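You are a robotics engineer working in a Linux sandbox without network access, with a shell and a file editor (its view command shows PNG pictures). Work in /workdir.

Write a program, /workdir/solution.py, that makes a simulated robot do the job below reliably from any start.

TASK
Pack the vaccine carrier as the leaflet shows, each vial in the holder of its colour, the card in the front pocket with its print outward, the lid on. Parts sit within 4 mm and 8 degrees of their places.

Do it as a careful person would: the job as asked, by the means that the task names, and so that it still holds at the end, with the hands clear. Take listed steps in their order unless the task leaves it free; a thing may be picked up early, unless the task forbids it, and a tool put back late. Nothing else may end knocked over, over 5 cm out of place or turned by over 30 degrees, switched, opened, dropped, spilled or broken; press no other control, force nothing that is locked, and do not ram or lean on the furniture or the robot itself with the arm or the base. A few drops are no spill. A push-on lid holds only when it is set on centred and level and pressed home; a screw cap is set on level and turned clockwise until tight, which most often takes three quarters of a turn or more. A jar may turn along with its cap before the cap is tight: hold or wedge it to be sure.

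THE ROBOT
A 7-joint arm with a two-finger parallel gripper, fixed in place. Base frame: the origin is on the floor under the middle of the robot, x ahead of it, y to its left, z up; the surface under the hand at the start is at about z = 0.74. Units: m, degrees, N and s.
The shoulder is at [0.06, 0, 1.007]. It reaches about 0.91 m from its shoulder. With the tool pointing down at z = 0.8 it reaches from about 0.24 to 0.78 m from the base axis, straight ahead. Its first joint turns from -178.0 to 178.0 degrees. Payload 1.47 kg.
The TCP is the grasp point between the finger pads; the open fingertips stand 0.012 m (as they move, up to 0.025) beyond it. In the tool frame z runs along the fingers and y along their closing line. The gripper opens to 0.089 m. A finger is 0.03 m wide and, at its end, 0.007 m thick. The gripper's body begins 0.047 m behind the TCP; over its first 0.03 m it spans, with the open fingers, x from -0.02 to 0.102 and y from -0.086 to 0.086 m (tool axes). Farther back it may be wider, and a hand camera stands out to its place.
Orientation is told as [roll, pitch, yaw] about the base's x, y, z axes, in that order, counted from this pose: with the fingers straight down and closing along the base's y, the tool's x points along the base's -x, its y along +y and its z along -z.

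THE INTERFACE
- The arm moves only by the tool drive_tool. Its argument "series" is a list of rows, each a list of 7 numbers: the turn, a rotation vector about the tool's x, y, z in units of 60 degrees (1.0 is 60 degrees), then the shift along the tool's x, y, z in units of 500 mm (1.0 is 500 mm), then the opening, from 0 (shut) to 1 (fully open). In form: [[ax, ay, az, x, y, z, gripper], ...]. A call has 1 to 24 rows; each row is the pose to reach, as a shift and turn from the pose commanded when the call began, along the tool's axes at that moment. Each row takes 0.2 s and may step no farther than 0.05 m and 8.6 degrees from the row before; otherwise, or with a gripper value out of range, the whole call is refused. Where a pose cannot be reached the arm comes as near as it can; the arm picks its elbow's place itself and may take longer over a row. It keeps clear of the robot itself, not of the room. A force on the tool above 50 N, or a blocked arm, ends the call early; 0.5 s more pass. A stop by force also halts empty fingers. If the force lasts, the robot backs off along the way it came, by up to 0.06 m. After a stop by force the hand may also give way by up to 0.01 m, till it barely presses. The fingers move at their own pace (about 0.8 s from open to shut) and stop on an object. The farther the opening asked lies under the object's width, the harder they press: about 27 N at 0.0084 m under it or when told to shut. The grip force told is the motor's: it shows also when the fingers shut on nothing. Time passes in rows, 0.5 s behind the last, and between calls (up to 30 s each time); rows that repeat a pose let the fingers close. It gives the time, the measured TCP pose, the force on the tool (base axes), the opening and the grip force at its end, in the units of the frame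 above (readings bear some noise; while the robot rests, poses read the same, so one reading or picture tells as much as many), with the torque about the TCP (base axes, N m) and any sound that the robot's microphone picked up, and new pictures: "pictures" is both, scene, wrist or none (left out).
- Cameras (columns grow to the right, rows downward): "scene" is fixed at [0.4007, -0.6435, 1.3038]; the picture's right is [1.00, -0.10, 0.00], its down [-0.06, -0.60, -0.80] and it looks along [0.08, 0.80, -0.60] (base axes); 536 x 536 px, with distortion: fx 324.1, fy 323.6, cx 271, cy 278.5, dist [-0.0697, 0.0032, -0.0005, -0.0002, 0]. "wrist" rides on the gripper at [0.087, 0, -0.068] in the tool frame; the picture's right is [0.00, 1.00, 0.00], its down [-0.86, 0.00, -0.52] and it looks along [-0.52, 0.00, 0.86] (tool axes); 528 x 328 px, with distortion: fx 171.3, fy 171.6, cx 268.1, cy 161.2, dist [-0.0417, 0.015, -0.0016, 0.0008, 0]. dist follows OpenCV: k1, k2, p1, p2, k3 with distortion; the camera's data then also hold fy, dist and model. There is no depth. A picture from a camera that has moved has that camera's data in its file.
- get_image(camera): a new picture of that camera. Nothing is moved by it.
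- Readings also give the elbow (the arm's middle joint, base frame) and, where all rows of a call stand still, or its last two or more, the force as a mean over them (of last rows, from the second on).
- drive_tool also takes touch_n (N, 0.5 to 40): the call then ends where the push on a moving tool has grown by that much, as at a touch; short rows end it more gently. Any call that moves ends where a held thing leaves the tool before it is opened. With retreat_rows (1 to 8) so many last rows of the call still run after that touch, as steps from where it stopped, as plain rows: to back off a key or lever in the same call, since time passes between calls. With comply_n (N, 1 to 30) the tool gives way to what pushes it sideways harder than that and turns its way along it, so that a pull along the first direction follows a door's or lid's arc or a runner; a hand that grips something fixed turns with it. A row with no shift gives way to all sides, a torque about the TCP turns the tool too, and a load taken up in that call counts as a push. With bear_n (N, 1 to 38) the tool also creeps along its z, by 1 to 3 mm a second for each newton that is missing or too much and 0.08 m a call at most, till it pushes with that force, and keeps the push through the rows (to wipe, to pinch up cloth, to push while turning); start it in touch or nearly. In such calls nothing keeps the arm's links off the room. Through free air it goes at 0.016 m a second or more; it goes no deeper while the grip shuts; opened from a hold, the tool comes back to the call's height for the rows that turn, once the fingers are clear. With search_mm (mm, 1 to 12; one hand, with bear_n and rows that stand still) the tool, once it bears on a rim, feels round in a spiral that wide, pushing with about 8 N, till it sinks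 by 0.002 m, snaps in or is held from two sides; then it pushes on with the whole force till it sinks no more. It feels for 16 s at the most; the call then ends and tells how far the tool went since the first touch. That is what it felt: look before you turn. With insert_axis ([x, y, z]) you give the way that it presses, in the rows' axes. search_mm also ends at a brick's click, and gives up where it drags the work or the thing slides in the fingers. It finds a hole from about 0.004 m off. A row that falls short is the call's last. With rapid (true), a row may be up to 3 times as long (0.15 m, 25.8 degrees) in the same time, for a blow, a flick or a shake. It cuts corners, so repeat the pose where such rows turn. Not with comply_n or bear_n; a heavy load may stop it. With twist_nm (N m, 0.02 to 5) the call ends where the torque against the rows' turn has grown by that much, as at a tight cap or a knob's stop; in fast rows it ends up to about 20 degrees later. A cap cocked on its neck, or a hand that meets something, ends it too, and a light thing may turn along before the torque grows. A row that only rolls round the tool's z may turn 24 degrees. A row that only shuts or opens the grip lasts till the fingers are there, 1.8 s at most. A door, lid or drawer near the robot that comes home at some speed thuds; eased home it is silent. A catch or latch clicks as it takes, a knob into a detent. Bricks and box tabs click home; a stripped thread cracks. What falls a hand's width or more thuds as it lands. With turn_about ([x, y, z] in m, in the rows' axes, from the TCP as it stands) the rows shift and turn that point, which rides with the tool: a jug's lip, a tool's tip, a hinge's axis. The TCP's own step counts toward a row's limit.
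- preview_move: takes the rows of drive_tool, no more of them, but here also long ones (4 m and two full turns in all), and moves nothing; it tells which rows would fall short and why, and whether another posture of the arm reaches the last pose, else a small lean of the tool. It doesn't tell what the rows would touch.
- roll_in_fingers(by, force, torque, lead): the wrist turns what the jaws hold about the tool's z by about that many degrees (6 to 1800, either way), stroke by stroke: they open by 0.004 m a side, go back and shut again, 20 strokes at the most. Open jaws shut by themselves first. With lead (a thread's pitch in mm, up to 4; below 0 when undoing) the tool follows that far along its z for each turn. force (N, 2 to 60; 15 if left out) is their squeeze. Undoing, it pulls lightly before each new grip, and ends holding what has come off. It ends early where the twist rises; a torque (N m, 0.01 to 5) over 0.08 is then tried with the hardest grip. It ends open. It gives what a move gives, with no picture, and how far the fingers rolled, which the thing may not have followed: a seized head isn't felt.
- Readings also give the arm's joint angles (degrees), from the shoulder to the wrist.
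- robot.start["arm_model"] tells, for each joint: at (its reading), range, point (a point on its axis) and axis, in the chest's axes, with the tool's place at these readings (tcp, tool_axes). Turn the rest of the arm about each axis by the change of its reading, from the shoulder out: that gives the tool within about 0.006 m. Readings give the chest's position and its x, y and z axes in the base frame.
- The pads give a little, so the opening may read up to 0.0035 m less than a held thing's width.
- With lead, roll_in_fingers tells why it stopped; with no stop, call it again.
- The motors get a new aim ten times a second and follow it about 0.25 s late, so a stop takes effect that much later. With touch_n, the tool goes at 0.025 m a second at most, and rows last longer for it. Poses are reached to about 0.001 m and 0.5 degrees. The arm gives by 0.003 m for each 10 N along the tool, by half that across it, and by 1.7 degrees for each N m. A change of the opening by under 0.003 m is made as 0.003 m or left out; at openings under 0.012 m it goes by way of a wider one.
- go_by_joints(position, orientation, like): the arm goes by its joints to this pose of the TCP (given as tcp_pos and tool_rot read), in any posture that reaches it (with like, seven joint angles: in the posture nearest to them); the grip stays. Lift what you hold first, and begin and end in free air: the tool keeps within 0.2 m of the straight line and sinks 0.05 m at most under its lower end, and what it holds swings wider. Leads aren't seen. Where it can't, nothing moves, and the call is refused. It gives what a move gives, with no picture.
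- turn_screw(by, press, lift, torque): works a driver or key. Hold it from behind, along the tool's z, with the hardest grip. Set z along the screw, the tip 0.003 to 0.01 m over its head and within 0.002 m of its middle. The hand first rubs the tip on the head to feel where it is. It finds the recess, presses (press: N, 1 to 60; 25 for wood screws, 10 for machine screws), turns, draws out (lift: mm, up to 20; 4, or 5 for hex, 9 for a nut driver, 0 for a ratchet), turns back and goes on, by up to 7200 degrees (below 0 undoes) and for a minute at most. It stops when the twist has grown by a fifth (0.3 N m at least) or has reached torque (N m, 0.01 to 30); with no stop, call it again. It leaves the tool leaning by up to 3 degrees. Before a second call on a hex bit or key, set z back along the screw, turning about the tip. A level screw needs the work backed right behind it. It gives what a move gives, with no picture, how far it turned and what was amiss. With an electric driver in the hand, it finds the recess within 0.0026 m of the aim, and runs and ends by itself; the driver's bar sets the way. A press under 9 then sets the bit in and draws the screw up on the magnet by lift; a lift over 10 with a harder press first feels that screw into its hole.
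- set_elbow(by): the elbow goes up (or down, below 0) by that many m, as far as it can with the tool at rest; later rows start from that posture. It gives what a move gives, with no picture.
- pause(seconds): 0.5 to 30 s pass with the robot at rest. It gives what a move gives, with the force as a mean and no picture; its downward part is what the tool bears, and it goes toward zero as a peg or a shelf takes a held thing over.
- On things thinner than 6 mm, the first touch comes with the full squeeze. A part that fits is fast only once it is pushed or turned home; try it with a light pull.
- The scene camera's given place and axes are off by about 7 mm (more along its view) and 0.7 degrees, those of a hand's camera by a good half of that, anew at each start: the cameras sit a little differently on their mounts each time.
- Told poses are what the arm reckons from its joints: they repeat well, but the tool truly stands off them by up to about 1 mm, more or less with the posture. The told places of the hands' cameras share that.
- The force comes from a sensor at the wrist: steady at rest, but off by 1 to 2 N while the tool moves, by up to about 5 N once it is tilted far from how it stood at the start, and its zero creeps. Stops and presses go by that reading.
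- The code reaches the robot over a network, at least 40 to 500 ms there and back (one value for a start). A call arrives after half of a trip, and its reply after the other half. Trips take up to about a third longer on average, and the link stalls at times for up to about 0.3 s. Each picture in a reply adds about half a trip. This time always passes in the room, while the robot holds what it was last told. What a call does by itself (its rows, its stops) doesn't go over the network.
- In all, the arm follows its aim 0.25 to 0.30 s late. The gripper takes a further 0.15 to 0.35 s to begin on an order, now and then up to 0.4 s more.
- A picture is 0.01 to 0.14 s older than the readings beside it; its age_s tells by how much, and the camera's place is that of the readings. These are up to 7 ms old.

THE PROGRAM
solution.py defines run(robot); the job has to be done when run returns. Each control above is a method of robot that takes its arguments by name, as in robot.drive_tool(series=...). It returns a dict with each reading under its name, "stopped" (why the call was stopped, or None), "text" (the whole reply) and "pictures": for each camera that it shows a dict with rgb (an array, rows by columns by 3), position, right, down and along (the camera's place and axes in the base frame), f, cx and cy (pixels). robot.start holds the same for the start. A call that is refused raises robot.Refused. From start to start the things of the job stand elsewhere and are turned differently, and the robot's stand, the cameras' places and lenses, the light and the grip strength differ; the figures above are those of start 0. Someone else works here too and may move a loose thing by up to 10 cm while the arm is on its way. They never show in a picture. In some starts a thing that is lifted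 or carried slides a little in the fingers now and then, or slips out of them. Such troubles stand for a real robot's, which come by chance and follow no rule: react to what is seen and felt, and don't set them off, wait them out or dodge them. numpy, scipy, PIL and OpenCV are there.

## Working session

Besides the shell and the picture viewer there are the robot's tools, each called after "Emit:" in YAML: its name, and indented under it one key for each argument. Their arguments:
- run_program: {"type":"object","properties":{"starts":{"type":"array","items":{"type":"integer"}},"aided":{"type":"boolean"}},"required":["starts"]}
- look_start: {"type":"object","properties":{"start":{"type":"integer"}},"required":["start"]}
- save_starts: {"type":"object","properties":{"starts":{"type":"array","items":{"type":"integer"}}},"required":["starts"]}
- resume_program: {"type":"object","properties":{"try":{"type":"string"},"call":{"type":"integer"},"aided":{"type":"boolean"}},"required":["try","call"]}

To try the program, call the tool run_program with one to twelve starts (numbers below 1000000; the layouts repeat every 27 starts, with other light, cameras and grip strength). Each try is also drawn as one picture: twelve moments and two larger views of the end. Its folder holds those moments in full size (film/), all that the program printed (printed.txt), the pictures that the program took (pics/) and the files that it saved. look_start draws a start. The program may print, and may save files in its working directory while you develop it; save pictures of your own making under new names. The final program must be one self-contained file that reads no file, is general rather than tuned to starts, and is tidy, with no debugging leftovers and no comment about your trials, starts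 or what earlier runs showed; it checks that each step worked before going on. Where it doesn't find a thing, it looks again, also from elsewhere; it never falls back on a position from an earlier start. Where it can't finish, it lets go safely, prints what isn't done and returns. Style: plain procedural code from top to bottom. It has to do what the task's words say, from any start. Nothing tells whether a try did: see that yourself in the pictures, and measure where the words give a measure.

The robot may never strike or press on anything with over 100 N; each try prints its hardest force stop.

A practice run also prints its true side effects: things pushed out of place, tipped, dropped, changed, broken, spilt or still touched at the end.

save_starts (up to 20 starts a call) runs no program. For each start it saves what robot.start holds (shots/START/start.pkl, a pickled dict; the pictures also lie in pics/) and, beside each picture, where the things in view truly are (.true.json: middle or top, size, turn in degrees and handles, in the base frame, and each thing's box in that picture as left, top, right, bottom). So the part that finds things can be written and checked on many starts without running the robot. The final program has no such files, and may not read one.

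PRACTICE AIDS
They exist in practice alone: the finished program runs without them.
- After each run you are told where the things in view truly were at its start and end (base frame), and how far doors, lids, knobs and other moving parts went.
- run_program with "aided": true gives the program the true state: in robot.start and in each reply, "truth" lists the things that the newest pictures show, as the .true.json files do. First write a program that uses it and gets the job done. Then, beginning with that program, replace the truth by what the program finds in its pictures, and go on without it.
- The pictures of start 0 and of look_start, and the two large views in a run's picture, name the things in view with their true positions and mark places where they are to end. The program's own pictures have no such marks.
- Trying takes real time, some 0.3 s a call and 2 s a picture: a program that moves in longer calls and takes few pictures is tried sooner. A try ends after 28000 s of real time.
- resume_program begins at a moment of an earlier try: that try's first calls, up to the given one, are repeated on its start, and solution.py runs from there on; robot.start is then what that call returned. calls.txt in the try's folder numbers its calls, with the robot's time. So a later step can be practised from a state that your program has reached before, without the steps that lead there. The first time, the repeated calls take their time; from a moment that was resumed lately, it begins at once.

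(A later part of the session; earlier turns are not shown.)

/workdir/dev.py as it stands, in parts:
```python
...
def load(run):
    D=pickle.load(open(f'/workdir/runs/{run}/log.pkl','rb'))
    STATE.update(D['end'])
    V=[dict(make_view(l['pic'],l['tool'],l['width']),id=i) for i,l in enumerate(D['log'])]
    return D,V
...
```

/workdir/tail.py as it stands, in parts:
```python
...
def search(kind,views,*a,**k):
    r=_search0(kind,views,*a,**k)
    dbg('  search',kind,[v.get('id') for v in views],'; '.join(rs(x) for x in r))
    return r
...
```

Emit:
run_program:
  starts: [3,4,7,12,17,21]
  aided: true

```text
start 3: the program ran to its end; ended at 902 s after 500 calls; force stops 0; side effects: none; picture: runs/011_start3/film.png
truly, at the start (base frame, m): vaccine carrier middle [0.694, 0.093, 0.814], turned -89.0 degrees; coolant pack middle [0.573, -0.142, 0.799], turned -90.0 degrees; coolant pack middle [0.635, -0.141, 0.799], turned -90.0 degrees; coolant pack middle [0.697, -0.141, 0.799], turned -90.0 degrees; coolant pack middle [0.759, -0.14, 0.799], turned -90.0 degrees; green vial holder middle [0.585, 0.483, 0.758], turned -88.0 degrees; green-capped vial middle [0.528, 0.533, 0.767], turned -118.0 degrees; green-capped vial middle [0.532, 0.423, 0.767], turned -93.0 degrees; green-capped vial middle [0.533, 0.386, 0.767], turned -68.0 degrees; green-capped vial middle [0.535, 0.312, 0.767], turned -43.0 degrees; orange vial holder middle [0.59, 0.327, 0.758], turned -88.0 degrees; orange-capped vial middle [0.529, 0.496, 0.767], turned -118.0 degrees; orange-capped vial middle [0.53, 0.46, 0.767], turned -93.0 degrees; orange-capped vial middle [0.534, 0.349, 0.767], turned -68.0 degrees; orange-capped vial middle [0.536, 0.275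, 0.767], turned -43.0 degrees; carrier thermometer middle [0.508, -0.319, 0.765], turned -86.0 degrees
truly, at the end (base frame, m): vaccine carrier middle [0.688, 0.088, 0.814], turned -92.0 degrees; orange vial holder middle [0.591, 0.328, 0.758], turned -89.0 degrees; orange-capped vial middle [0.538, 0.274, 0.767], turned -43.0 degrees; record card middle [0.563, 0.092, 0.848], turned -92.0 degrees; carrier lid middle [0.696, 0.093, 0.919], turned -96.0 degrees; coolant tray middle [0.667, -0.221, 0.757], turned -90.0 degrees; vial tray middle [0.56, 0.404, 0.746], turned -88.0 degrees
END cpu 14 time 901.0 calls 501 mount [0.64 2.75 4.58] [-8.4  5.   4.2]
missing []

start 4: the program ran to its end; ended at 785 s after 499 calls; force stops 0; side effects: none; picture: runs/011_start4/film.png
truly, at the start (base frame, m): vaccine carrier middle [0.572, 0.148, 0.814], turned -88.0 degrees; coolant pack middle [0.422, -0.085, 0.799], turned -90.0 degrees; coolant pack middle [0.484, -0.085, 0.799], turned -90.0 degrees; coolant pack middle [0.546, -0.085, 0.799], turned -90.0 degrees; coolant pack middle [0.608, -0.085, 0.799], turned -90.0 degrees; green vial holder middle [0.432, 0.538, 0.758], turned -90.0 degrees; green-capped vial middle [0.377, 0.59, 0.767], turned -120.0 degrees; green-capped vial middle [0.377, 0.479, 0.767], turned -95.0 degrees; green-capped vial middle [0.377, 0.442, 0.767], turned -70.0 degrees; green-capped vial middle [0.377, 0.368, 0.767], turned -45.0 degrees; orange vial holder middle [0.432, 0.382, 0.758], turned -90.0 degrees; orange-capped vial middle [0.377, 0.553, 0.767], turned -120.0 degrees; orange-capped vial middle [0.377, 0.516, 0.767], turned -95.0 degrees; orange-capped vial middle [0.377, 0.405, 0.767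], turned -70.0 degrees; orange-capped vial middle [0.377, 0.331, 0.767], turned -45.0 degrees; carrier thermometer middle [0.463, -0.205, 0.769], turned -90.0 degrees
truly, at the end (base frame, m): vaccine carrier middle [0.573, 0.148, 0.814], turned -88.0 degrees; record card middle [0.448, 0.143, 0.848], turned -89.0 degrees; carrier lid middle [0.576, 0.148, 0.911], turned -89.0 degrees; coolant tray middle [0.515, -0.165, 0.757], turned -90.0 degrees; vial tray middle [0.405, 0.46, 0.746], turned -90.0 degrees
END cpu 15 time 784.4 calls 500 mount [2.55 0.94 3.87] [-2.7  0.4 -7.5]
missing []

start 7: the program ran to its end; ended at 507 s after 344 calls; force stops 10, the hardest at 76 N; side effects: none; picture: runs/011_start7/film.png
truly, at the start (base frame, m): vaccine carrier middle [0.524, 0.196, 0.814], turned -92.0 degrees; coolant pack middle [0.422, -0.035, 0.799], turned -90.0 degrees; coolant pack middle [0.484, -0.035, 0.799], turned -90.0 degrees; coolant pack middle [0.546, -0.035, 0.799], turned -90.0 degrees; coolant pack middle [0.608, -0.035, 0.799], turned -90.0 degrees; green vial holder middle [0.43, 0.598, 0.758], turned -87.0 degrees; green-capped vial middle [0.372, 0.647, 0.767], turned -117.0 degrees; green-capped vial middle [0.378, 0.536, 0.767], turned -92.0 degrees; green-capped vial middle [0.379, 0.499, 0.767], turned -67.0 degrees; green-capped vial middle [0.383, 0.425, 0.767], turned -42.0 degrees; orange vial holder middle [0.437, 0.442, 0.758], turned -87.0 degrees; orange-capped vial middle [0.374, 0.61, 0.767], turned -117.0 degrees; orange-capped vial middle [0.376, 0.573, 0.767], turned -92.0 degrees; orange-capped vial middle [0.381, 0.462, 0.767], turned -67.0 degrees; orange-capped vial middle [0.385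, 0.388, 0.767], turned -42.0 degrees; carrier thermometer middle [0.472, -0.211, 0.769], turned -93.0 degrees
truly, at the end (base frame, m): vaccine carrier middle [0.573, 0.066, 0.814], turned -93.0 degrees; coolant pack middle [0.429, -0.124, 0.799], turned -93.0 degrees; coolant pack middle [0.491, -0.127, 0.799], turned -93.0 degrees; coolant pack middle [0.553, -0.13, 0.799], turned -93.0 degrees; coolant pack middle [0.614, -0.132, 0.799], turned -93.0 degrees; green vial holder middle [0.491, 0.364, 0.757], turned 93.0 degrees; green-capped vial middle [0.418, 0.263, 0.751], turned 177.0 degrees; green-capped vial middle [0.471, 0.231, 0.751], turned -85.0 degrees; green-capped vial middle [0.493, 0.075, 0.771], turned 10.0 degrees; orange vial holder middle [0.443, 0.446, 0.758], turned -92.0 degrees; orange-capped vial middle [0.616, 0.023, 0.8], turned -163.0 degrees; carrier thermometer middle [0.469, -0.302, 0.769], turned -96.0 degrees; foam cover middle [0.569, -0.291, 0.76], turned -93.0 degrees; record card middle [0.411, -0.311, 0.799], turned -94.0 degrees; carrier lid middle [0.61, 0.367, 0.791], turned -74.0 degrees; vial tray middle [0.406, 0.518, 0.746], turned -87.0 degrees
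failed thermometer
failed pack
failed pack
failed pack
failed pack
failed cover
failed card
END cpu 12 time 507.1 calls 345 mount [0.82 1.97 0.73] [-3.5  2.  -6.7]
missing []

start 12: the program ran to its end; ended at 749 s after 502 calls; force stops 0; side effects: none; picture: runs/011_start12/film.png
truly, at the start (base frame, m): vaccine carrier middle [0.65, 0.098, 0.814], turned -93.0 degrees; coolant pack middle [0.522, -0.135, 0.799], turned -90.0 degrees; coolant pack middle [0.584, -0.135, 0.799], turned -90.0 degrees; coolant pack middle [0.646, -0.135, 0.799], turned -90.0 degrees; coolant pack middle [0.708, -0.135, 0.799], turned -90.0 degrees; green vial holder middle [0.545, 0.499, 0.758], turned -90.0 degrees; green-capped vial middle [0.49, 0.551, 0.767], turned -120.0 degrees; green-capped vial middle [0.491, 0.44, 0.767], turned -95.0 degrees; green-capped vial middle [0.491, 0.403, 0.767], turned -70.0 degrees; green-capped vial middle [0.491, 0.329, 0.767], turned -45.0 degrees; orange vial holder middle [0.546, 0.343, 0.758], turned -90.0 degrees; orange-capped vial middle [0.49, 0.514, 0.767], turned -120.0 degrees; orange-capped vial middle [0.49, 0.477, 0.767], turned -95.0 degrees; orange-capped vial middle [0.491, 0.366, 0.767], turned -70.0 degrees; orange-capped vial middle [0.491, 0.292, 0.767], turned -45.0 degrees; carrier thermometer middle [0.563, -0.255, 0.769], turned -90.0 degrees
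truly, at the end (base frame, m): vaccine carrier middle [0.652, 0.097, 0.814], turned -93.0 degrees; record card middle [0.528, 0.103, 0.848], turned -93.0 degrees; carrier lid middle [0.655, 0.097, 0.911], turned -93.0 degrees; coolant tray middle [0.615, -0.215, 0.757], turned -90.0 degrees; vial tray middle [0.519, 0.421, 0.746], turned -90.0 degrees
END cpu 15 time 749.3 calls 503 mount [ 1.51  2.61 -4.3 ] [-8.8  2.9  1.9]
missing []

start 17: the program ran to its end; ended at 915 s after 502 calls; force stops 0; side effects: none; picture: runs/011_start17/film.png
truly, at the start (base frame, m): vaccine carrier middle [0.6, 0.096, 0.814], turned -88.0 degrees; coolant pack middle [0.472, -0.135, 0.799], turned -90.0 degrees; coolant pack middle [0.534, -0.135, 0.799], turned -90.0 degrees; coolant pack middle [0.596, -0.135, 0.799], turned -90.0 degrees; coolant pack middle [0.658, -0.135, 0.799], turned -90.0 degrees; green vial holder middle [0.483, 0.483, 0.758], turned -92.0 degrees; green-capped vial middle [0.43, 0.537, 0.767], turned -122.0 degrees; green-capped vial middle [0.426, 0.426, 0.767], turned -97.0 degrees; green-capped vial middle [0.425, 0.389, 0.767], turned -72.0 degrees; green-capped vial middle [0.422, 0.316, 0.767], turned -47.0 degrees; orange vial holder middle [0.477, 0.327, 0.758], turned -92.0 degrees; orange-capped vial middle [0.429, 0.5, 0.767], turned -122.0 degrees; orange-capped vial middle [0.427, 0.463, 0.767], turned -97.0 degrees; orange-capped vial middle [0.423, 0.353, 0.767], turned -72.0 degrees; orange-capped vial middle [0.42, 0.279, 0.767], turned -47.0 degrees; carrier thermometer middle [0.504, -0.241, 0.769], turned -164.0 degrees
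truly, at the end (base frame, m): vaccine carrier middle [0.6, 0.096, 0.814], turned -88.0 degrees; record card middle [0.42, 0.096, 0.741], turned -92.0 degrees; carrier lid middle [0.604, 0.096, 0.911], turned -87.0 degrees; coolant tray middle [0.565, -0.215, 0.757], turned -90.0 degrees; vial tray middle [0.453, 0.406, 0.746], turned -92.0 degrees
END cpu 15 time 914.8 calls 503 mount [-1.14 -2.47 -1.89] [-5.9  0.1  1.4]
missing []

start 21: the program ran to its end; ended at 730 s after 478 calls; force stops 0; side effects: none; picture: runs/011_start21/film.png
truly, at the start (base frame, m): vaccine carrier middle [0.597, 0.099, 0.814], turned -93.0 degrees; coolant pack middle [0.522, -0.135, 0.799], turned -90.0 degrees; coolant pack middle [0.584, -0.135, 0.799], turned -90.0 degrees; coolant pack middle [0.646, -0.135, 0.799], turned -90.0 degrees; coolant pack middle [0.708, -0.135, 0.799], turned -90.0 degrees; green vial holder middle [0.532, 0.488, 0.758], turned -90.0 degrees; green-capped vial middle [0.477, 0.54, 0.767], turned -120.0 degrees; green-capped vial middle [0.477, 0.429, 0.767], turned -95.0 degrees; green-capped vial middle [0.477, 0.392, 0.767], turned -70.0 degrees; green-capped vial middle [0.477, 0.318, 0.767], turned -45.0 degrees; orange vial holder middle [0.532, 0.332, 0.758], turned -90.0 degrees; orange-capped vial middle [0.477, 0.503, 0.767], turned -120.0 degrees; orange-capped vial middle [0.477, 0.466, 0.767], turned -95.0 degrees; orange-capped vial middle [0.477, 0.355, 0.767], turned -70.0 degrees; orange-capped vial middle [0.477, 0.281, 0.767], turned -45.0 degrees; carrier thermometer middle [0.563, -0.255, 0.769], turned -90.0 degrees
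truly, at the end (base frame, m): vaccine carrier middle [0.596, 0.099, 0.814], turned -93.0 degrees; coolant pack middle [0.707, -0.135, 0.799], turned -90.0 degrees; carrier thermometer middle [0.563, -0.255, 0.769], turned -90.0 degrees; record card middle [0.472, 0.107, 0.848], turned -93.0 degrees; carrier lid middle [0.599, 0.098, 0.911], turned -94.0 degrees; coolant tray middle [0.615, -0.215, 0.757], turned -90.0 degrees; vial tray middle [0.505, 0.41, 0.746], turned -90.0 degrees
failed thermometer
END cpu 14 time 729.5 calls 479 mount [1.71 4.48 1.8 ] [ 7.1 -4.7  4.1]
missing []
```

```bash
cd /workdir; for s in 3 4 7 12 17 21; do echo "== $s"; grep -E "TRUTH" runs/011_start$s/dbg.txt | python3 -c "
import sys,re
for l in sys.stdin:
    d=eval(re.search(r'\[.*\]',l).group());t=float(re.search(r'tilt (\S+)',l).group(1))
    if max(map(abs,d))>2.5 or t>3.5: print(l.strip())
" | head -12; grep -E "stop stopped" runs/011_start$s/dbg.txt | grep -v "as much as was asked" | cut -c1-260 | head -4; done; sed -n '/PLAN orange holder/,/PLAN green holder/p' runs/011_start3/dbg.txt | cut -c1-200| sed 's/ q \[.*//'
```

```text
== 3
TRUTH orange holder vaccine carrier tool-frame diff [-7.7, -45.7, 96.2] tilt 0 w 0.0213
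TRUTH orange vial vaccine carrier tool-frame diff [-76.5, -20.2, 96.0] tilt 0 w 0.0053
TRUTH orange vial vaccine carrier tool-frame diff [-62.5, -20.5, 19.0] tilt 0 w 0.0053
TRUTH thermometer carrier thermometer tool-frame diff [-1.4, -1.1, 5.4] tilt 0 w 0.05
TRUTH cover coolant pack tool-frame diff [-287.1, -31.8, -106.4] tilt 0 w 0.0161
TRUTH cover vaccine carrier tool-frame diff [-16.4, -4.1, 98.9] tilt 0 w 0.0147
TRUTH card coolant pack tool-frame diff [-330.0, -133.0, -15.4] tilt 0 w 0.0018
TRUTH card coolant pack tool-frame diff [-1.6, -40.6, 138.8] tilt 1 w 0.0018
TRUTH lid orange vial holder tool-frame diff [-62.5, -168.6, -63.9] tilt 0 w 0.0203
TRUTH lid vaccine carrier tool-frame diff [-62.9, -32.6, 101.5] tilt 0 w 0.0185
  drive 36 {} t 83.2 stop stopped in row 4: the held thing left the tool; the commanded pose is now the measured one err 0.0005 [0.5908, 0.3252, 0.8032] F [0.3, -0.1, -0.1] w 0.0213 q 
  drive 86 {} t 168.3 stop stopped in row 4: the held thing left the tool; the commanded pose is now the measured one err 0.0005 [0.5381, 0.27, 0.8266] F [0.0, 0.2, 0.3] w 0.0053 q 
== 4
== 7
TRUTH orange holder orange vial holder tool-frame diff [-10.3, 14.1, 145.9] tilt 0 w 0.022
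TRUTH orange vial orange-capped vial tool-frame diff [1.3, -0.3, -6.3] tilt 9 w 0.0176
TRUTH orange vial orange-capped vial tool-frame diff [-3.9, 0.0, -6.1] tilt 24 w 0.0176
TRUTH green vial green-capped vial tool-frame diff [-1.5, 0.7, -7.5] tilt 0 w 0.018
TRUTH green vial green-capped vial tool-frame diff [-0.1, 0.5, -6.1] tilt 1 w 0.018
TRUTH lid orange vial holder tool-frame diff [-46.6, -177.1, -1.2] tilt 0 w 0.018
TRUTH lid orange-capped vial tool-frame diff [-93.0, 38.1, 136.6] tilt 90 w 0.018
  drive 37 {} t 74.3 stop stopped in row 6: the held thing left the tool; the commanded pose is now the measured one err 0.0221 [0.4367, 0.4394, 0.9299] F [-0.2, -0.4, -0.5] w 0.022 q 
  drive 39 {} t 78.5 stop stopped in row 18: the force on the tool passed its limit at 50 N (the readings are from after the stop); the commanded pose is now the measured one err 0.0309 [0.5514, 0.2199, 0.8509] F [-0.2, -0.5, 0.1] w 0.022 q 
  drive 63 {} t 112.8 stop stopped in row 7: the force on the tool passed its limit at 75 N (the readings are from after the stop); the commanded pose is now the measured one err 0.0775 [0.5087, 0.1993, 0.9141] F [-1.4, -1.2, 2.1] w 0.0337 q 
  drive 114 {} t 185.7 stop stopped in row 6: the force on the tool passed its limit at 64 N (the readings are from after the stop); the commanded pose is now the measured one err 0.0612 [0.5675, 0.1749, 0.9453] F [-1.6, -1.7, 2.5] w 0.0176 q 
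== 12
TRUTH cover coolant pack tool-frame diff [-292.0, 19.6, -107.3] tilt 0 w 0.0159
TRUTH cover vaccine carrier tool-frame diff [-16.8, -2.4, 100.3] tilt 0 w 0.0149
TRUTH card coolant pack tool-frame diff [-324.0, -136.7, -15.2] tilt 0 w 0.0016
TRUTH card coolant pack tool-frame diff [-1.9, -41.1, 140.2] tilt 1 w 0.0016
TRUTH lid coolant pack tool-frame diff [-158.4, -49.6, -143.9] tilt 0 w 0.0189
TRUTH lid vaccine carrier tool-frame diff [-59.5, -11.1, 100.9] tilt 0 w 0.0181
== 17
TRUTH green vial green-capped vial tool-frame diff [-0.3, 0.3, -3.5] tilt 1 w 0.0179
TRUTH green vial green-capped vial tool-frame diff [0.4, -0.8, -3.2] tilt 0 w 0.0179
TRUTH green vial green-capped vial tool-frame diff [0.8, -0.3, -2.8] tilt 1 w 0.0179
TRUTH cover foam cover tool-frame diff [0.0, -2.4, -3.3] tilt 0 w 0.0157
TRUTH cover foam cover tool-frame diff [0.1, -3.3, -2.8] tilt 0 w 0.0147
== 21
TRUTH pack orange-capped vial tool-frame diff [-73.7, 15.9, 131.6] tilt 0 w 0.0088
TRUTH cover carrier thermometer tool-frame diff [-35.4, 108.4, -17.0] tilt 0 w 0.0151
TRUTH cover vaccine carrier tool-frame diff [-18.2, -3.8, 99.3] tilt 0 w 0.0151
TRUTH card carrier thermometer tool-frame diff [-60.1, -47.0, 31.1] tilt 0 w 0.0016
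TRUTH card coolant pack tool-frame diff [-2.9, -43.7, 139.4] tilt 0 w 0.0016
TRUTH lid coolant pack tool-frame diff [-149.9, -112.2, -145.4] tilt 0 w 0.0187
TRUTH lid vaccine carrier tool-frame diff [-59.4, -12.8, 100.8] tilt 0 w 0.0179
  drive 374 {} t 567.4 stop stopped in row 4: the held thing left the tool; the commanded pose is now the measured one err 0.0008 [0.7002, -0.1339, 0.8839] F [-0.4, -0.5, 0.0] w 0.0088 q 
PLAN orange holder effort 7.6 [0.591, 0.325, 0.782, 271.703, 5.0, 0.0] [0.732, 0.091, 0.823, 270.708, 4.993, 3.011]
LOOK 10 pack/pick/watch call 25 [0.592, 0.285, 0.913, 271.8, 5.4, 0.0]
  fit refit orange holder [10] (0.5909 0.3267 0.7426 y1.6 t0.0) e1.00 c1.00 n80 d [0.2, -0.6, -0.7] [0.0, 0.0, -0.1]
LOOK 11 pack/pick call 30 [0.591, 0.324, 0.817, 271.8, 5.1, 0.0]
  fit refit orange holder [10, 11] (0.5907 0.3269 0.7436 y1.6 t0.0) e0.99 c1.00 n156 d [-0.2, 0.2, 1.0] [0.0, 0.0, -0.0]
  drive 32 {'touch_n': 4} t 78.4 stop None err 0.0004 [0.5911, 0.3245, 0.7826] F [0.1, 0.1, 0.3] w 0.0473 q 
LOOK 12 pack/pick call 33 [0.591, 0.324, 0.783, 271.7, 5.1, 0.0]
GRIP 0.0336 28.5 [-0.1, -0.2, 1.1] [ 0.   0.2 24.7]
LOOK 13 pack/pick call 35 [0.591, 0.325, 0.783, 271.7, 4.8, 0.0]
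  TRUTH orange holder orange vial holder tool-frame diff [1.2, -0.7, -0.3] tilt 0 w 0.0336
  fit in_hand orange holder [13] (0.5908 0.3269 0.7434 y1.4 t0.6) e0.97 c1.00 n66 d [0.3, 0.0, -0.1] [-0.6, -0.0, -0.2]
  drive 36 {} t 83.2 stop stopped in row 4: the held thing left the tool; the commanded pose is now the measured one err 0.0005 [0.5908, 0.3252, 0.8032] F [0.3, -0.1, -0.1] w 0.0213 q 
LIFTED 0.0213 [0.3, -0.1, -0.1]
LOOK 14 pack/put call 40 [0.733, 0.091, 0.938, 271.0, 4.7, 3.2]
  TRUTH orange holder vaccine carrier tool-frame diff [-7.7, -45.7, 96.2] tilt 0 w 0.0213
  fit refit carrier [14] (0.6979 0.0929 0.7395 y0.4 t0.0) e0.94 c0.75 n90 d [0.0, 0.2, -0.0] [0.0, 0.0, -0.0]
  fit in_hand orange holder [14] (0.7355 0.0898 0.8944 y-0.8 t4.5) e0.28 c0.00 n46 d [0.2, -3.4, -4.6] [-3.4, 0.3, -1.5]
  drive 42 {'touch_n': 4} t 95.1 stop None err 0.0008 [0.7327, 0.0912, 0.8274] F [-0.1, -0.1, 0.1] w 0.0213 q 
  drive 43 {'touch_n': 3} t 98.0 stop None err 0.0002 [0.7321, 0.0911, 0.8187] F [0.9, 0.1, 1.3] w 0.0213 q 
SEATED depth -0.0042 [0.9, 0.1, 1.3] (0.0362 0.0003 0.0398 y0.3 t2.9)
LOOK 15 pack/put call 47 [0.732, 0.09, 0.938, 270.9, 4.7, 2.5]
  fit refit carrier [15] (0.6980 0.0928 0.7396 y0.4 t0.0) e0.95 c0.80 n97 d [0.1, -0.1, 0.1] [0.0, 0.0, -0.0]
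  fit refit orange holder [15] (0.7358 0.0927 0.7827 y0.9 t0.0) e0.29 c0.45 n76 d [1.7, -0.4, -0.8] [0.0, 0.0, 0.5]
RESULT orange holder (0.0001 0.0001 -0.0001 y0.0 t0.0)
PLAN green holder effort 6.9 [0.586, 0.479, 0.783, 271.709, 10.0, 0.0] [0.664, 0.088, 0.824, 269.878, 9.986, -3.046]
```

```bash
cd /workdir && for s in 3 4 12 17 21; do echo "== $s"; grep -E "SEATED|RESULT|FAILED" runs/011_start$s/dbg.txt | awk '/SEATED/{d=$3} /RESULT|FAILED/{$1="";printf "%s d=%s |",$0,d}' | sed 's/ t0.0)//g; s/0\.00//g;s/orange/o/g;s/green/g/g'; echo; done;  sed -n '/PLAN card/,$p' runs/011_start17/dbg.txt | cut -c1-200| sed 's/ q \[.*//' | head -24; grep PRESS runs/011_start4/dbg.txt | cut -c1-200;  grep PRESS runs/011_start12/dbg.txt | cut -c1-300; grep -h SOUND runs/011*/dbg.txt | head -20
```

```text
== 3
 o holder (01 01 -01 y0.0 d=-42 | g holder (05 -03 02 y-0.6 d=14 | o vial (00 00 00 y-120.0 d=-41 | o vial (-04 03 -00 y0.0 d=-25 | o vial (09 10 -02 y0.0 d=-30 | o vial (10 18 -02 y-90.0 d=-12 | g vial (-01 -10 07 y30.0 d=01 | g vial (06 -08 02 y-0.0 d=04 | g vial (01 -03 01 y60.0 d=05 | g vial (01 -06 -00 y30.0 d=01 | thermometer (01 02 05 y-0.3 d=60 | pack (04 07 -03 y0.2 d=-06 | pack (06 -04 -00 y0.6 d=-11 | pack (-19 -02 -13 y0.3 d=-14 | pack (-05 04 -07 y0.8 d=28 | cover (-22 -00 05 y180.0 d=03 | card (-05 05 -05 y-0.6 d=43 | lid (00 00 00 y0.0 d=0.0169 | lid (-10 25 0.1423 y-4.7 d=0.0169 |
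== 4
 o holder (-04 -01 02 y-0.0 d=23 | g holder (09 -01 04 y-0.1 d=13 | o vial (02 01 01 y-90.0 d=07 | o vial (03 -11 03 y0.0 d=-05 | o vial (-04 -10 02 y-0.0 d=-05 | o vial (11 -10 03 y30.0 d=-10 | g vial (01 -14 05 y0.0 d=-11 | g vial (01 -12 00 y30.0 d=-00 | g vial (00 01 00 y30.0 d=-08 | g vial (05 02 01 y30.0 d=-13 | thermometer (03 01 04 y-179.8 d=-03 | pack (08 06 -01 y0.3 d=-09 | pack (02 -09 -03 y-179.8 d=02 | pack (-12 02 -05 y0.1 d=-01 | pack (-12 05 -05 y-0.2 d=-00 | cover (-01 10 25 y179.8 d=09 | card (00 01 01 y-0.0 d=0.0623 | lid (06 -03 55 y179.9 d=62 | lid (04 -05 0.1382 y179.7 d=62 |
== 12
 o holder (-02 -07 03 y-0.0 d=16 | g holder (05 07 04 y0.1 d=11 | o vial (-02 00 -00 y-120.0 d=02 | o vial (04 -07 01 y0.0 d=08 | o vial (-06 -03 01 y-0.0 d=13 | o vial (08 02 -00 y30.0 d=-08 | g vial (-02 -02 05 y30.0 d=02 | g vial (-04 -05 02 y30.0 d=-04 | g vial (05 -06 01 y30.0 d=-05 | g vial (09 -04 -01 y30.0 d=-03 | thermometer (-08 -01 08 y-179.9 d=14 | pack (07 02 -01 y-0.1 d=-05 | pack (05 03 -09 y-0.3 d=-04 | pack (-03 09 -05 y0.5 d=-12 | pack (05 03 02 y0.2 d=05 | cover (-18 -02 32 y-179.9 d=03 | card (-01 -00 02 y-0.1 d=40 | lid (13 -09 51 y179.8 d=0.0192 | lid (07 -15 0.1386 y179.8 d=0.0192 |
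== 17
 o holder (00 02 06 y-0.1 d=66 | g holder (08 -01 04 y-179.8 d=10 | o vial (03 06 -01 y-90.0 d=38 | o vial (11 02 00 y-180.0 d=04 | o vial (-01 -03 00 y-0.0 d=03 | o vial (02 -08 01 y30.0 d=-02 | g vial (02 07 05 y-150.0 d=00 | g vial (02 11 02 y-150.0 d=-03 | g vial (00 01 01 y-150.0 d=-05 | g vial (-05 04 01 y-150.0 d=-16 | thermometer (-05 -05 08 y179.8 d=06 | pack (00 04 -00 y-0.0 d=-03 | pack (07 01 -02 y179.9 d=-15 | pack (-10 -03 -04 y179.6 d=-13 | pack (03 02 -02 y0.1 d=-03 | cover (07 02 00 y-179.9 d=07 | card (37 02 -01 y0.3 d=0.0626 | lid (05 -09 49 y-179.7 d=56 | lid (11 -10 0.1381 y-179.7 d=56 |
== 21
 o holder (-07 10 08 y-0.4 d=20 | g holder (06 -02 03 y-0.6 d=17 | o vial (07 11 -01 y60.0 d=05 | o vial (-05 -06 00 y0.0 d=10 | o vial (-08 -01 -00 y-0.0 d=05 | o vial (-01 -06 01 y30.0 d=-09 | g vial (-01 -02 03 y30.0 d=02 | g vial (08 -11 02 y30.0 d=-09 | g vial (06 -08 02 y30.0 d=00 | g vial (04 03 00 y30.0 d=-11 | pick thermometer d=-11 | pack (03 21 06 y-0.1 d=-05 | pack (14 -08 -03 y179.9 d=05 | pack (-09 11 -05 y0.4 d=03 | pack (-02 04 01 y0.1 d=-39 | cover (10 01 -00 y-179.9 d=02 | card (-05 01 02 y-0.0 d=0.0614 | lid (-17 -02 55 y0.0 d=0.0197 | lid (-14 -05 0.1389 y-0.1 d=0.0197 |
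PLAN card effort 2.8 [0.466, -0.317, 0.865, 89.409, 0.0, 0.0] [0.477, 0.091, 0.912, 92.516, 0.0, 0.0]
LOOK 114 pack/pick/watch call 438 [0.366, -0.286, 0.998, 89.6, 0.2, -0.2]
  fit refit card [114] (0.4660 -0.3147 0.7431 y-0.1 t0.0) e0.82 c0.88 n44 d [-0.4, 2.0, 0.2] [0.0, 0.0, 0.5]
LOOK 115 pack/pick call 442 [0.416, -0.314, 0.9, 90.1, -0.3, 0.2]
  fit refit card [114, 115] (0.4644 -0.3156 0.7459 y-0.2 t0.0) e0.85 c0.88 n88 d [-1.6, -0.9, 2.8] [0.0, 0.0, -0.1]
  drive 444 {'touch_n': 4} t 816.7 stop None err 0.0005 [0.4641, -0.3153, 0.8683] F [-0.5, 0.1, 0.1] w 0.0195 q 
LOOK 116 pack/pick call 445 [0.464, -0.315, 0.868, 89.6, 0.1, -0.4]
GRIP 0.0016 23.8 [-0.5, 0.0, 0.2] [ 0.3  0.  24.6]
LOOK 117 pack/pick call 447 [0.464, -0.315, 0.868, 89.6, 0.2, -0.4]
  TRUTH card record card tool-frame diff [-0.7, -0.5, 1.9] tilt 0 w 0.0016
  fit in_hand card [117] (0.4658 -0.3144 0.7460 y0.9 t0.9) e1.00 cnan n13 d [1.3, 1.3, 0.1] [0.6, -0.6, 1.0]
LIFTED 0.0016 [-0.7, 0.2, -0.3]
LOOK 118 pack/put call 452 [0.477, 0.092, 1.022, 92.4, 0.5, -0.4]
  TRUTH card record card tool-frame diff [-0.1, 0.5, 1.9] tilt 0 w 0.0016
  fit refit carrier [118] (0.6045 0.0967 0.7395 y2.5 t0.0) e1.00 c1.00 n116 d [-0.3, 0.0, 0.2] [0.0, 0.0, -0.1]
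  fit in_hand card [118] (0.4792 0.0928 0.8991 y3.8 t1.1) e1.00 cnan n13 d [1.8, 2.1, 0.2] [0.9, -0.9, 1.1]
  drive 454 {'touch_n': 4} t 834.9 stop stopped in row 16: the force on the tool changed by as much as was asked; the commanded pose now lies on the row's line, as far along as the tool got err 0.0259
SEATED depth 0.0626 [-0.6, 0.1, 0.4] (-0.1266 0.0003 0.1126 y-0.1 t0.2)
  SOUND 456 thud
LOOK 119 pack/put call 458 [0.477, 0.092, 0.999, 92.1, 0.1, -0.5]
  fit refit carrier [119] (0.6040 0.0966 0.7396 y2.4 t0.0) e0.99 c0.90 n109 d [-0.5, -0.1, 0.1] [0.0, 0.0, -0.0]
  fit refit card [119] (0.4803 0.0915 0.7895 y2.8 t0.0) e0.83 cnan n12 d [3.2, 0.1, 0.0] [0.0, 0.0, 0.3]
RESULT card (0.0037 0.0002 -0.0001 y0.3 t0.0)
PLAN lid effort 1.5 [0.665, 0.377, 0.811, 268.287, 15.0, 0.0] [0.604, 0.09, 0.942, 272.434, 15.0, 0.0]
PRESS [0.5758, 0.1452, 0.9696] [-2.1, -0.3, 3.5] 
PRESS [0.5758, 0.1452, 0.9696] [-3.5, -0.8, 7.1] 
PRESS [0.5759, 0.1453, 0.9695] [-4.8, -0.3, 10.6] 
PRESS [0.576, 0.1453, 0.9695] [-6.5, -0.8, 14.2] 
PRESS [0.576, 0.1454, 0.9695] [-7.8, -1.5, 17.9] 
PRESS [0.5761, 0.1454, 0.9694] [-9.3, -2.1, 21.4] 
PRESS [0.5761, 0.1455, 0.9694] [-10.9, -2.8, 25.1] 
PRESS [0.5761, 0.1455, 0.9693] [-12.2, -3.4, 28.6] 
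PRESS [0.5762, 0.1456, 0.9693] [-13.7, -4.2, 32.3] 
PRESS [0.5764, 0.1457, 0.9692] [-15.2, -4.8, 35.8] 
PRESS [0.5765, 0.1458, 0.9691] [-16.5, -5.6, 39.5] 
PRESS [0.6557, 0.0934, 0.9701] [-0.4, 0.3, 3.8] 
PRESS [0.6556, 0.0934, 0.9701] [-1.3, 0.7, 6.9] 
PRESS [0.6556, 0.0934, 0.97] [-2.4, 0.8, 9.9] 
PRESS [0.6556, 0.0934, 0.97] [-3.3, 1.0, 12.9] 
PRESS [0.6556, 0.0934, 0.97] [-4.4, 1.2, 16.1] 
PRESS [0.6556, 0.0934, 0.97] [-5.7, 1.5, 19.2] 
PRESS [0.6556, 0.0934, 0.9699] [-6.7, 1.7, 22.0] 
PRESS [0.6556, 0.0934, 0.9699] [-7.6, 2.1, 25.3] 
PRESS [0.6557, 0.0934, 0.9699] [-9.1, 2.4, 28.2] 
PRESS [0.6557, 0.0934, 0.9699] [-10.3, 2.7, 31.3] 
PRESS [0.6557, 0.0934, 0.9698] [-11.4, 3.0, 34.2] 
PRESS [0.6558, 0.0934, 0.9698] [-12.6, 3.3, 37.4] 
  SOUND 456 thud
  SOUND 142 thud
  SOUND 279 thud, thud
```

```bash
cd /workdir && for s in 3 17 21; do echo "== $s"; grep -E "PLAN|TRUTH|in_hand|SEATED" runs/011_start$s/dbg.txt | python3 -c "
import sys,re
out=[]
for l in sys.stdin:
    if l.startswith('PLAN'): out.append(l[5:].split(' effort')[0][:12].ljust(12))
    elif 'TRUTH' in l:
        d=eval(re.search(r'\[.*\]',l).group());t=re.search(r'tilt (\S+)',l).group(1)
        out[-1]+=' | T(%.0f %.0f %.0f)t%s'%(*d,t) if max(map(abs,d))<15 else ' | T-'
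    elif 'in_hand' in l:
        m=re.search(r'e(\d\.\d\d) .* d (\[.*?\]) (\[.*\])',l);d=eval(m.group(2));r=eval(m.group(3))
        out[-1]+=' e%s(%.0f %.0f %.0f)r%.0f'%(m.group(1)[1:],*d,(r[0]**2+r[1]**2)**.5)
    else: out[-1]+=' d'+l.split()[2]
print('\n'.join(out))
"; done; python3 - <<'E'
import pickle
D=pickle.load(open('/workdir/runs/011_start12/log.pkl','rb'))
for i in range(108,len(D['log'])):
    T=D['log'][i]['truth'];T=T['things'] if isinstance(T,dict) else T
    print(i,D['log'][i]['who'],[(t['name'],t['centre'],t['size'],t['yaw'],t['tilt'],t['foot_top_z']) for t in T if t['name'] in('foam cover','carrier lid','record card')])
E
```

```text
== 3
orange holde | T(1 -1 -0)t0 e.97(0 0 -0)r1 | T- e.28(0 -3 -5)r3 d-0.0042
green holder | T(-0 -1 -0)t0 e.97(0 -0 -0)r0 | T(1 -0 -0)t3 e.91(-0 -0 -0)r0 d0.0014
orange vial  | T(1 -0 -1)t2 e.77(-1 0 1)r1 | T- e.60(1 0 1)r2 | T- e.47(0 1 1)r3 d-0.0041
orange vial  | T(1 -1 -0)t1 e.83(-0 1 2)r1 | T(0 -1 0)t1 e.70(-0 0 -0)r0 | T(1 -1 -0)t1 e.70(-0 1 1)r0 d-0.0025
orange vial  | T(1 -1 -1)t0 e.77(0 1 2)r1 | T(0 0 -0)t0 e.61(-0 0 0)r1 | T(1 0 -0)t0 e.76(0 3 8)r2 d-0.0030
orange vial  | T(0 -1 -2)t0 e.73(-0 0 2)r1 | T(-1 -1 -2)t0 e.82(-0 0 2)r2 | T(-0 -1 -2)t0 e.88(-0 0 2)r1 d-0.0012
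green vial   | T(-0 -1 -2)t1 e.81(1 0 1)r1 | T(0 -1 -1)t1 e.58(0 -0 -1)r1 | T(1 -0 -1)t1 e.67(0 0 -1)r0 d0.0001
green vial   | T(-0 -0 -1)t1 e.55(1 -0 0)r1 | T(-0 0 -1)t1 e.71(1 -0 0)r1 | T(0 0 -1)t1 e.58(1 0 1)r1 d0.0004
green vial   | T(-1 -1 -1)t0 e.56(-0 -0 0)r1 | T(0 -0 -1)t1 e.70(0 -0 1)r1 | T(0 -0 -1)t0 e.59(0 -1 1)r1 d0.0005
green vial   | T(-1 -1 -2)t0 e.55(-0 -0 -0)r1 | T(-0 -0 -1)t0 e.68(0 0 1)r0 | T(0 -1 -1)t0 e.73(-0 -0 0)r0 d0.0001
thermometer  | T(0 0 -1)t0 e.00(0 0 0)r0 | T(-1 -1 5)t0 e.00(0 0 -4)r0 d0.0060
pack         | T(0 -1 -1)t0 e.81(1 0 0)r1 | T(0 -0 -1)t0 e.86(1 -0 0)r1 d-0.0006
pack         | T(-0 -1 -1)t0 e.63(0 -3 -2)r2 | T(-1 -0 -1)t0 e.74(0 -0 0)r1 d-0.0011
pack         | T(-0 -1 -1)t0 e.60(0 0 0)r0 | T(1 -1 -1)t0 e.80(1 -1 1)r0 d-0.0014
pack         | T(-0 -1 -1)t0 e.65(0 -0 1)r1 | T(-2 -1 2)t0 e.77(0 -1 -3)r1 d0.0028
cover        | T- e.41(-0 0 1)r1 | T- e.60(0 0 0)r0 d0.0003
card         | T- e.65(0 -0 0)r0 | T- e.71(1 -1 0)r0 d0.0043
lid          | T- e.24(0 1 1)r1 | T- e.33(0 1 -2)r0 d0.0169
== 17
orange holde | T(-1 -0 -1)t0 e.97(0 0 0)r0 | T(0 -1 -2)t3 e.97(0 -0 -0)r1 d0.0066
green holder | T(-1 -0 -2)t0 e.95(-0 -0 1)r0 | T(-0 -1 -2)t3 e.95(-0 -0 0)r0 d0.0010
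orange vial  | T(-1 -1 -1)t0 e.81(0 0 0)r1 | T(-2 -0 2)t0 e.91(1 2 1)r2 | T(-2 -0 1)t0 e.81(1 1 1)r2 d0.0038
orange vial  | T(-0 -0 -2)t1 e.78(-0 0 1)r1 | T(-1 -0 -2)t1 e.71(-0 -0 -0)r1 | T(-1 -0 -2)t1 e.71(-0 0 0)r1 d0.0004
orange vial  | T(-1 -1 -2)t0 e.73(0 1 1)r1 | T(-0 -0 -2)t1 e.67(0 0 1)r1 | T(-1 -1 -1)t1 e.58(0 3 7)r1 d0.0003
orange vial  | T(-1 -0 -2)t0 e.62(0 -0 -1)r0 | T(-1 -1 -2)t0 e.73(1 0 2)r1 | T(-0 -0 -2)t1 e.71(1 -0 1)r1 d-0.0002
green vial   | T(-2 0 -2)t1 e.59(-0 -0 -1)r1 | T(-1 -1 -2)t1 e.73(0 0 1)r0 | T(-1 -1 -2)t1 e.62(1 1 1)r0 d0.0000
green vial   | T(-1 -0 -2)t1 e.61(0 0 -0)r0 | T(-0 -1 -2)t1 e.67(-0 -0 0)r1 | T(0 -1 -2)t1 e.61(1 2 6)r1 d-0.0003
green vial   | T(-2 -0 -2)t1 e.59(-0 -0 -0)r0 | T(-0 -1 -2)t1 e.71(0 -0 1)r1 | T(-0 -0 -2)t1 e.61(1 1 3)r0 d-0.0005
green vial   | T(-0 0 -4)t1 e.50(-0 -0 -0)r0 | T(0 -1 -3)t0 e.66(0 1 4)r0 | T(1 -0 -3)t1 e.70(0 0 1)r1 d-0.0016
thermometer  | T(-1 0 -1)t0 e.71(1 0 0)r1 | T(-2 -0 -1)t0 e.95(-1 0 1)r0 d0.0006
pack         | T(-1 -1 -1)t0 e.81(-0 -0 0)r0 | T(-1 -0 -2)t0 e.86(1 -1 1)r1 d-0.0003
pack         | T(-1 -0 -2)t0 e.58(-0 2 -1)r1 | T(-1 0 -2)t0 e.77(-0 -1 1)r1 d-0.0015
pack         | T(-1 -0 -2)t0 e.65(0 -2 -2)r1 | T(-0 -1 -1)t0 e.70(-0 1 0)r0 d-0.0013
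pack         | T(-1 -1 -1)t0 e.74(1 -0 -0)r1 | T(-1 -0 -1)t0 e.79(1 -1 -0)r1 d-0.0003
cover        | T(0 -2 -3)t0 e.76(0 -0 -0)r0 | T(0 -3 -3)t0 e.63(0 -1 3)r1 d0.0007
card         | T(-1 -0 2)t0 e.00(1 1 0)r1 | T(-0 0 2)t0 e.00(2 2 0)r1 d0.0626
lid          | T(-0 -0 -1)t0 e.98(-0 0 -0)r0 | T(-0 -0 -1)t0 e.93(-1 1 0)r0 d0.0056
== 21
orange holde | T(0 1 -0)t0 e.91(-1 -1 -0)r1 | T(-0 0 -0)t3 e.92(-1 -0 -0)r0 d0.0020
green holder | T(-0 1 -0)t0 e.94(-1 -0 0)r0 | T(-0 -0 -1)t3 e.88(-1 -1 -0)r0 d0.0017
orange vial  | T(0 1 -1)t1 e.66(0 -0 -1)r0 | T(0 0 -1)t1 e.50(0 -0 -1)r0 | T(0 -0 0)t1 e.65(0 -1 0)r0 d0.0005
orange vial  | T(-0 0 -0)t1 e.77(-0 0 1)r0 | T(-1 0 -0)t1 e.81(-1 -1 -0)r1 | T(-0 -0 -0)t1 e.61(-1 1 2)r1 d0.0010
orange vial  | T(0 0 -1)t0 e.66(-0 1 2)r0 | T(-0 0 -1)t1 e.75(-1 0 1)r1 | T(-1 0 -1)t0 e.62(-1 1 1)r1 d0.0005
orange vial  | T(0 1 -2)t1 e.81(-0 -0 0)r0 | T(-0 1 -2)t1 e.55(-0 -0 1)r0 | T(-0 0 -2)t1 e.67(-1 0 -0)r1 d-0.0009
green vial   | T(-0 1 -1)t1 e.58(0 0 1)r1 | T(-1 1 -1)t1 e.58(0 0 -0)r0 | T(-1 1 -1)t1 e.58(0 0 1)r1 d0.0002
green vial   | T(-0 0 -2)t2 e.56(-0 -1 -0)r1 | T(-1 1 -2)t2 e.62(-0 -1 -0)r0 | T(-1 0 -2)t2 e.58(1 1 6)r2 d-0.0009
green vial   | T(-0 -0 -1)t2 e.49(0 -0 -1)r1 | T(-0 1 -0)t2 e.68(0 -0 0)r1 | T(0 0 -1)t2 e.43(1 1 2)r2 d0.0000
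green vial   | T(1 0 -2)t1 e.48(-0 -0 -0)r0 | T(1 0 -1)t1 e.61(0 1 1)r1 | T(1 0 -2)t1 e.64(0 0 -0)r1 d-0.0011
pack         | T(-0 1 -1)t0 e.78(0 0 -0)r1 | T(0 1 -1)t0 e.83(1 1 0)r1 d-0.0005
pack         | T(-0 1 0)t0 e.56(0 1 -1)r1 | T(0 0 1)t0 e.70(2 1 -1)r1 d0.0005
pack         | T(-0 -0 0)t0 e.72(0 1 -1)r1 | T(-1 -0 0)t0 e.75(0 1 -1)r0 d0.0003
pack         | T(-0 1 0)t0 e.60(1 1 -1)r1 | T- e.54(2 -1 -2)r1 d-0.0039
cover        | T- e.63(-0 -1 0)r0 | T- e.50(0 -1 0)r1 d0.0002
card         | T- e.65(1 -2 0)r1 | T- e.69(3 2 1)r2 d0.0614
lid          | T- e.89(-1 -0 0)r0 | T- e.55(2 0 -2)r3 d0.0197
108 pack/pick/watch []
109 pack/pick []
110 pack/pick []
111 pack/pick []
112 pack/put []
113 pack/put []
114 pack/pick/watch []
115 pack/pick []
116 pack/pick []
117 pack/pick []
118 pack/put []
119 pack/put []
120 pack/pick/watch []
121 pack/pick []
122 pack/pick []
123 pack/pick []
124 pack/put []
125 pack/put []
126 press []
```

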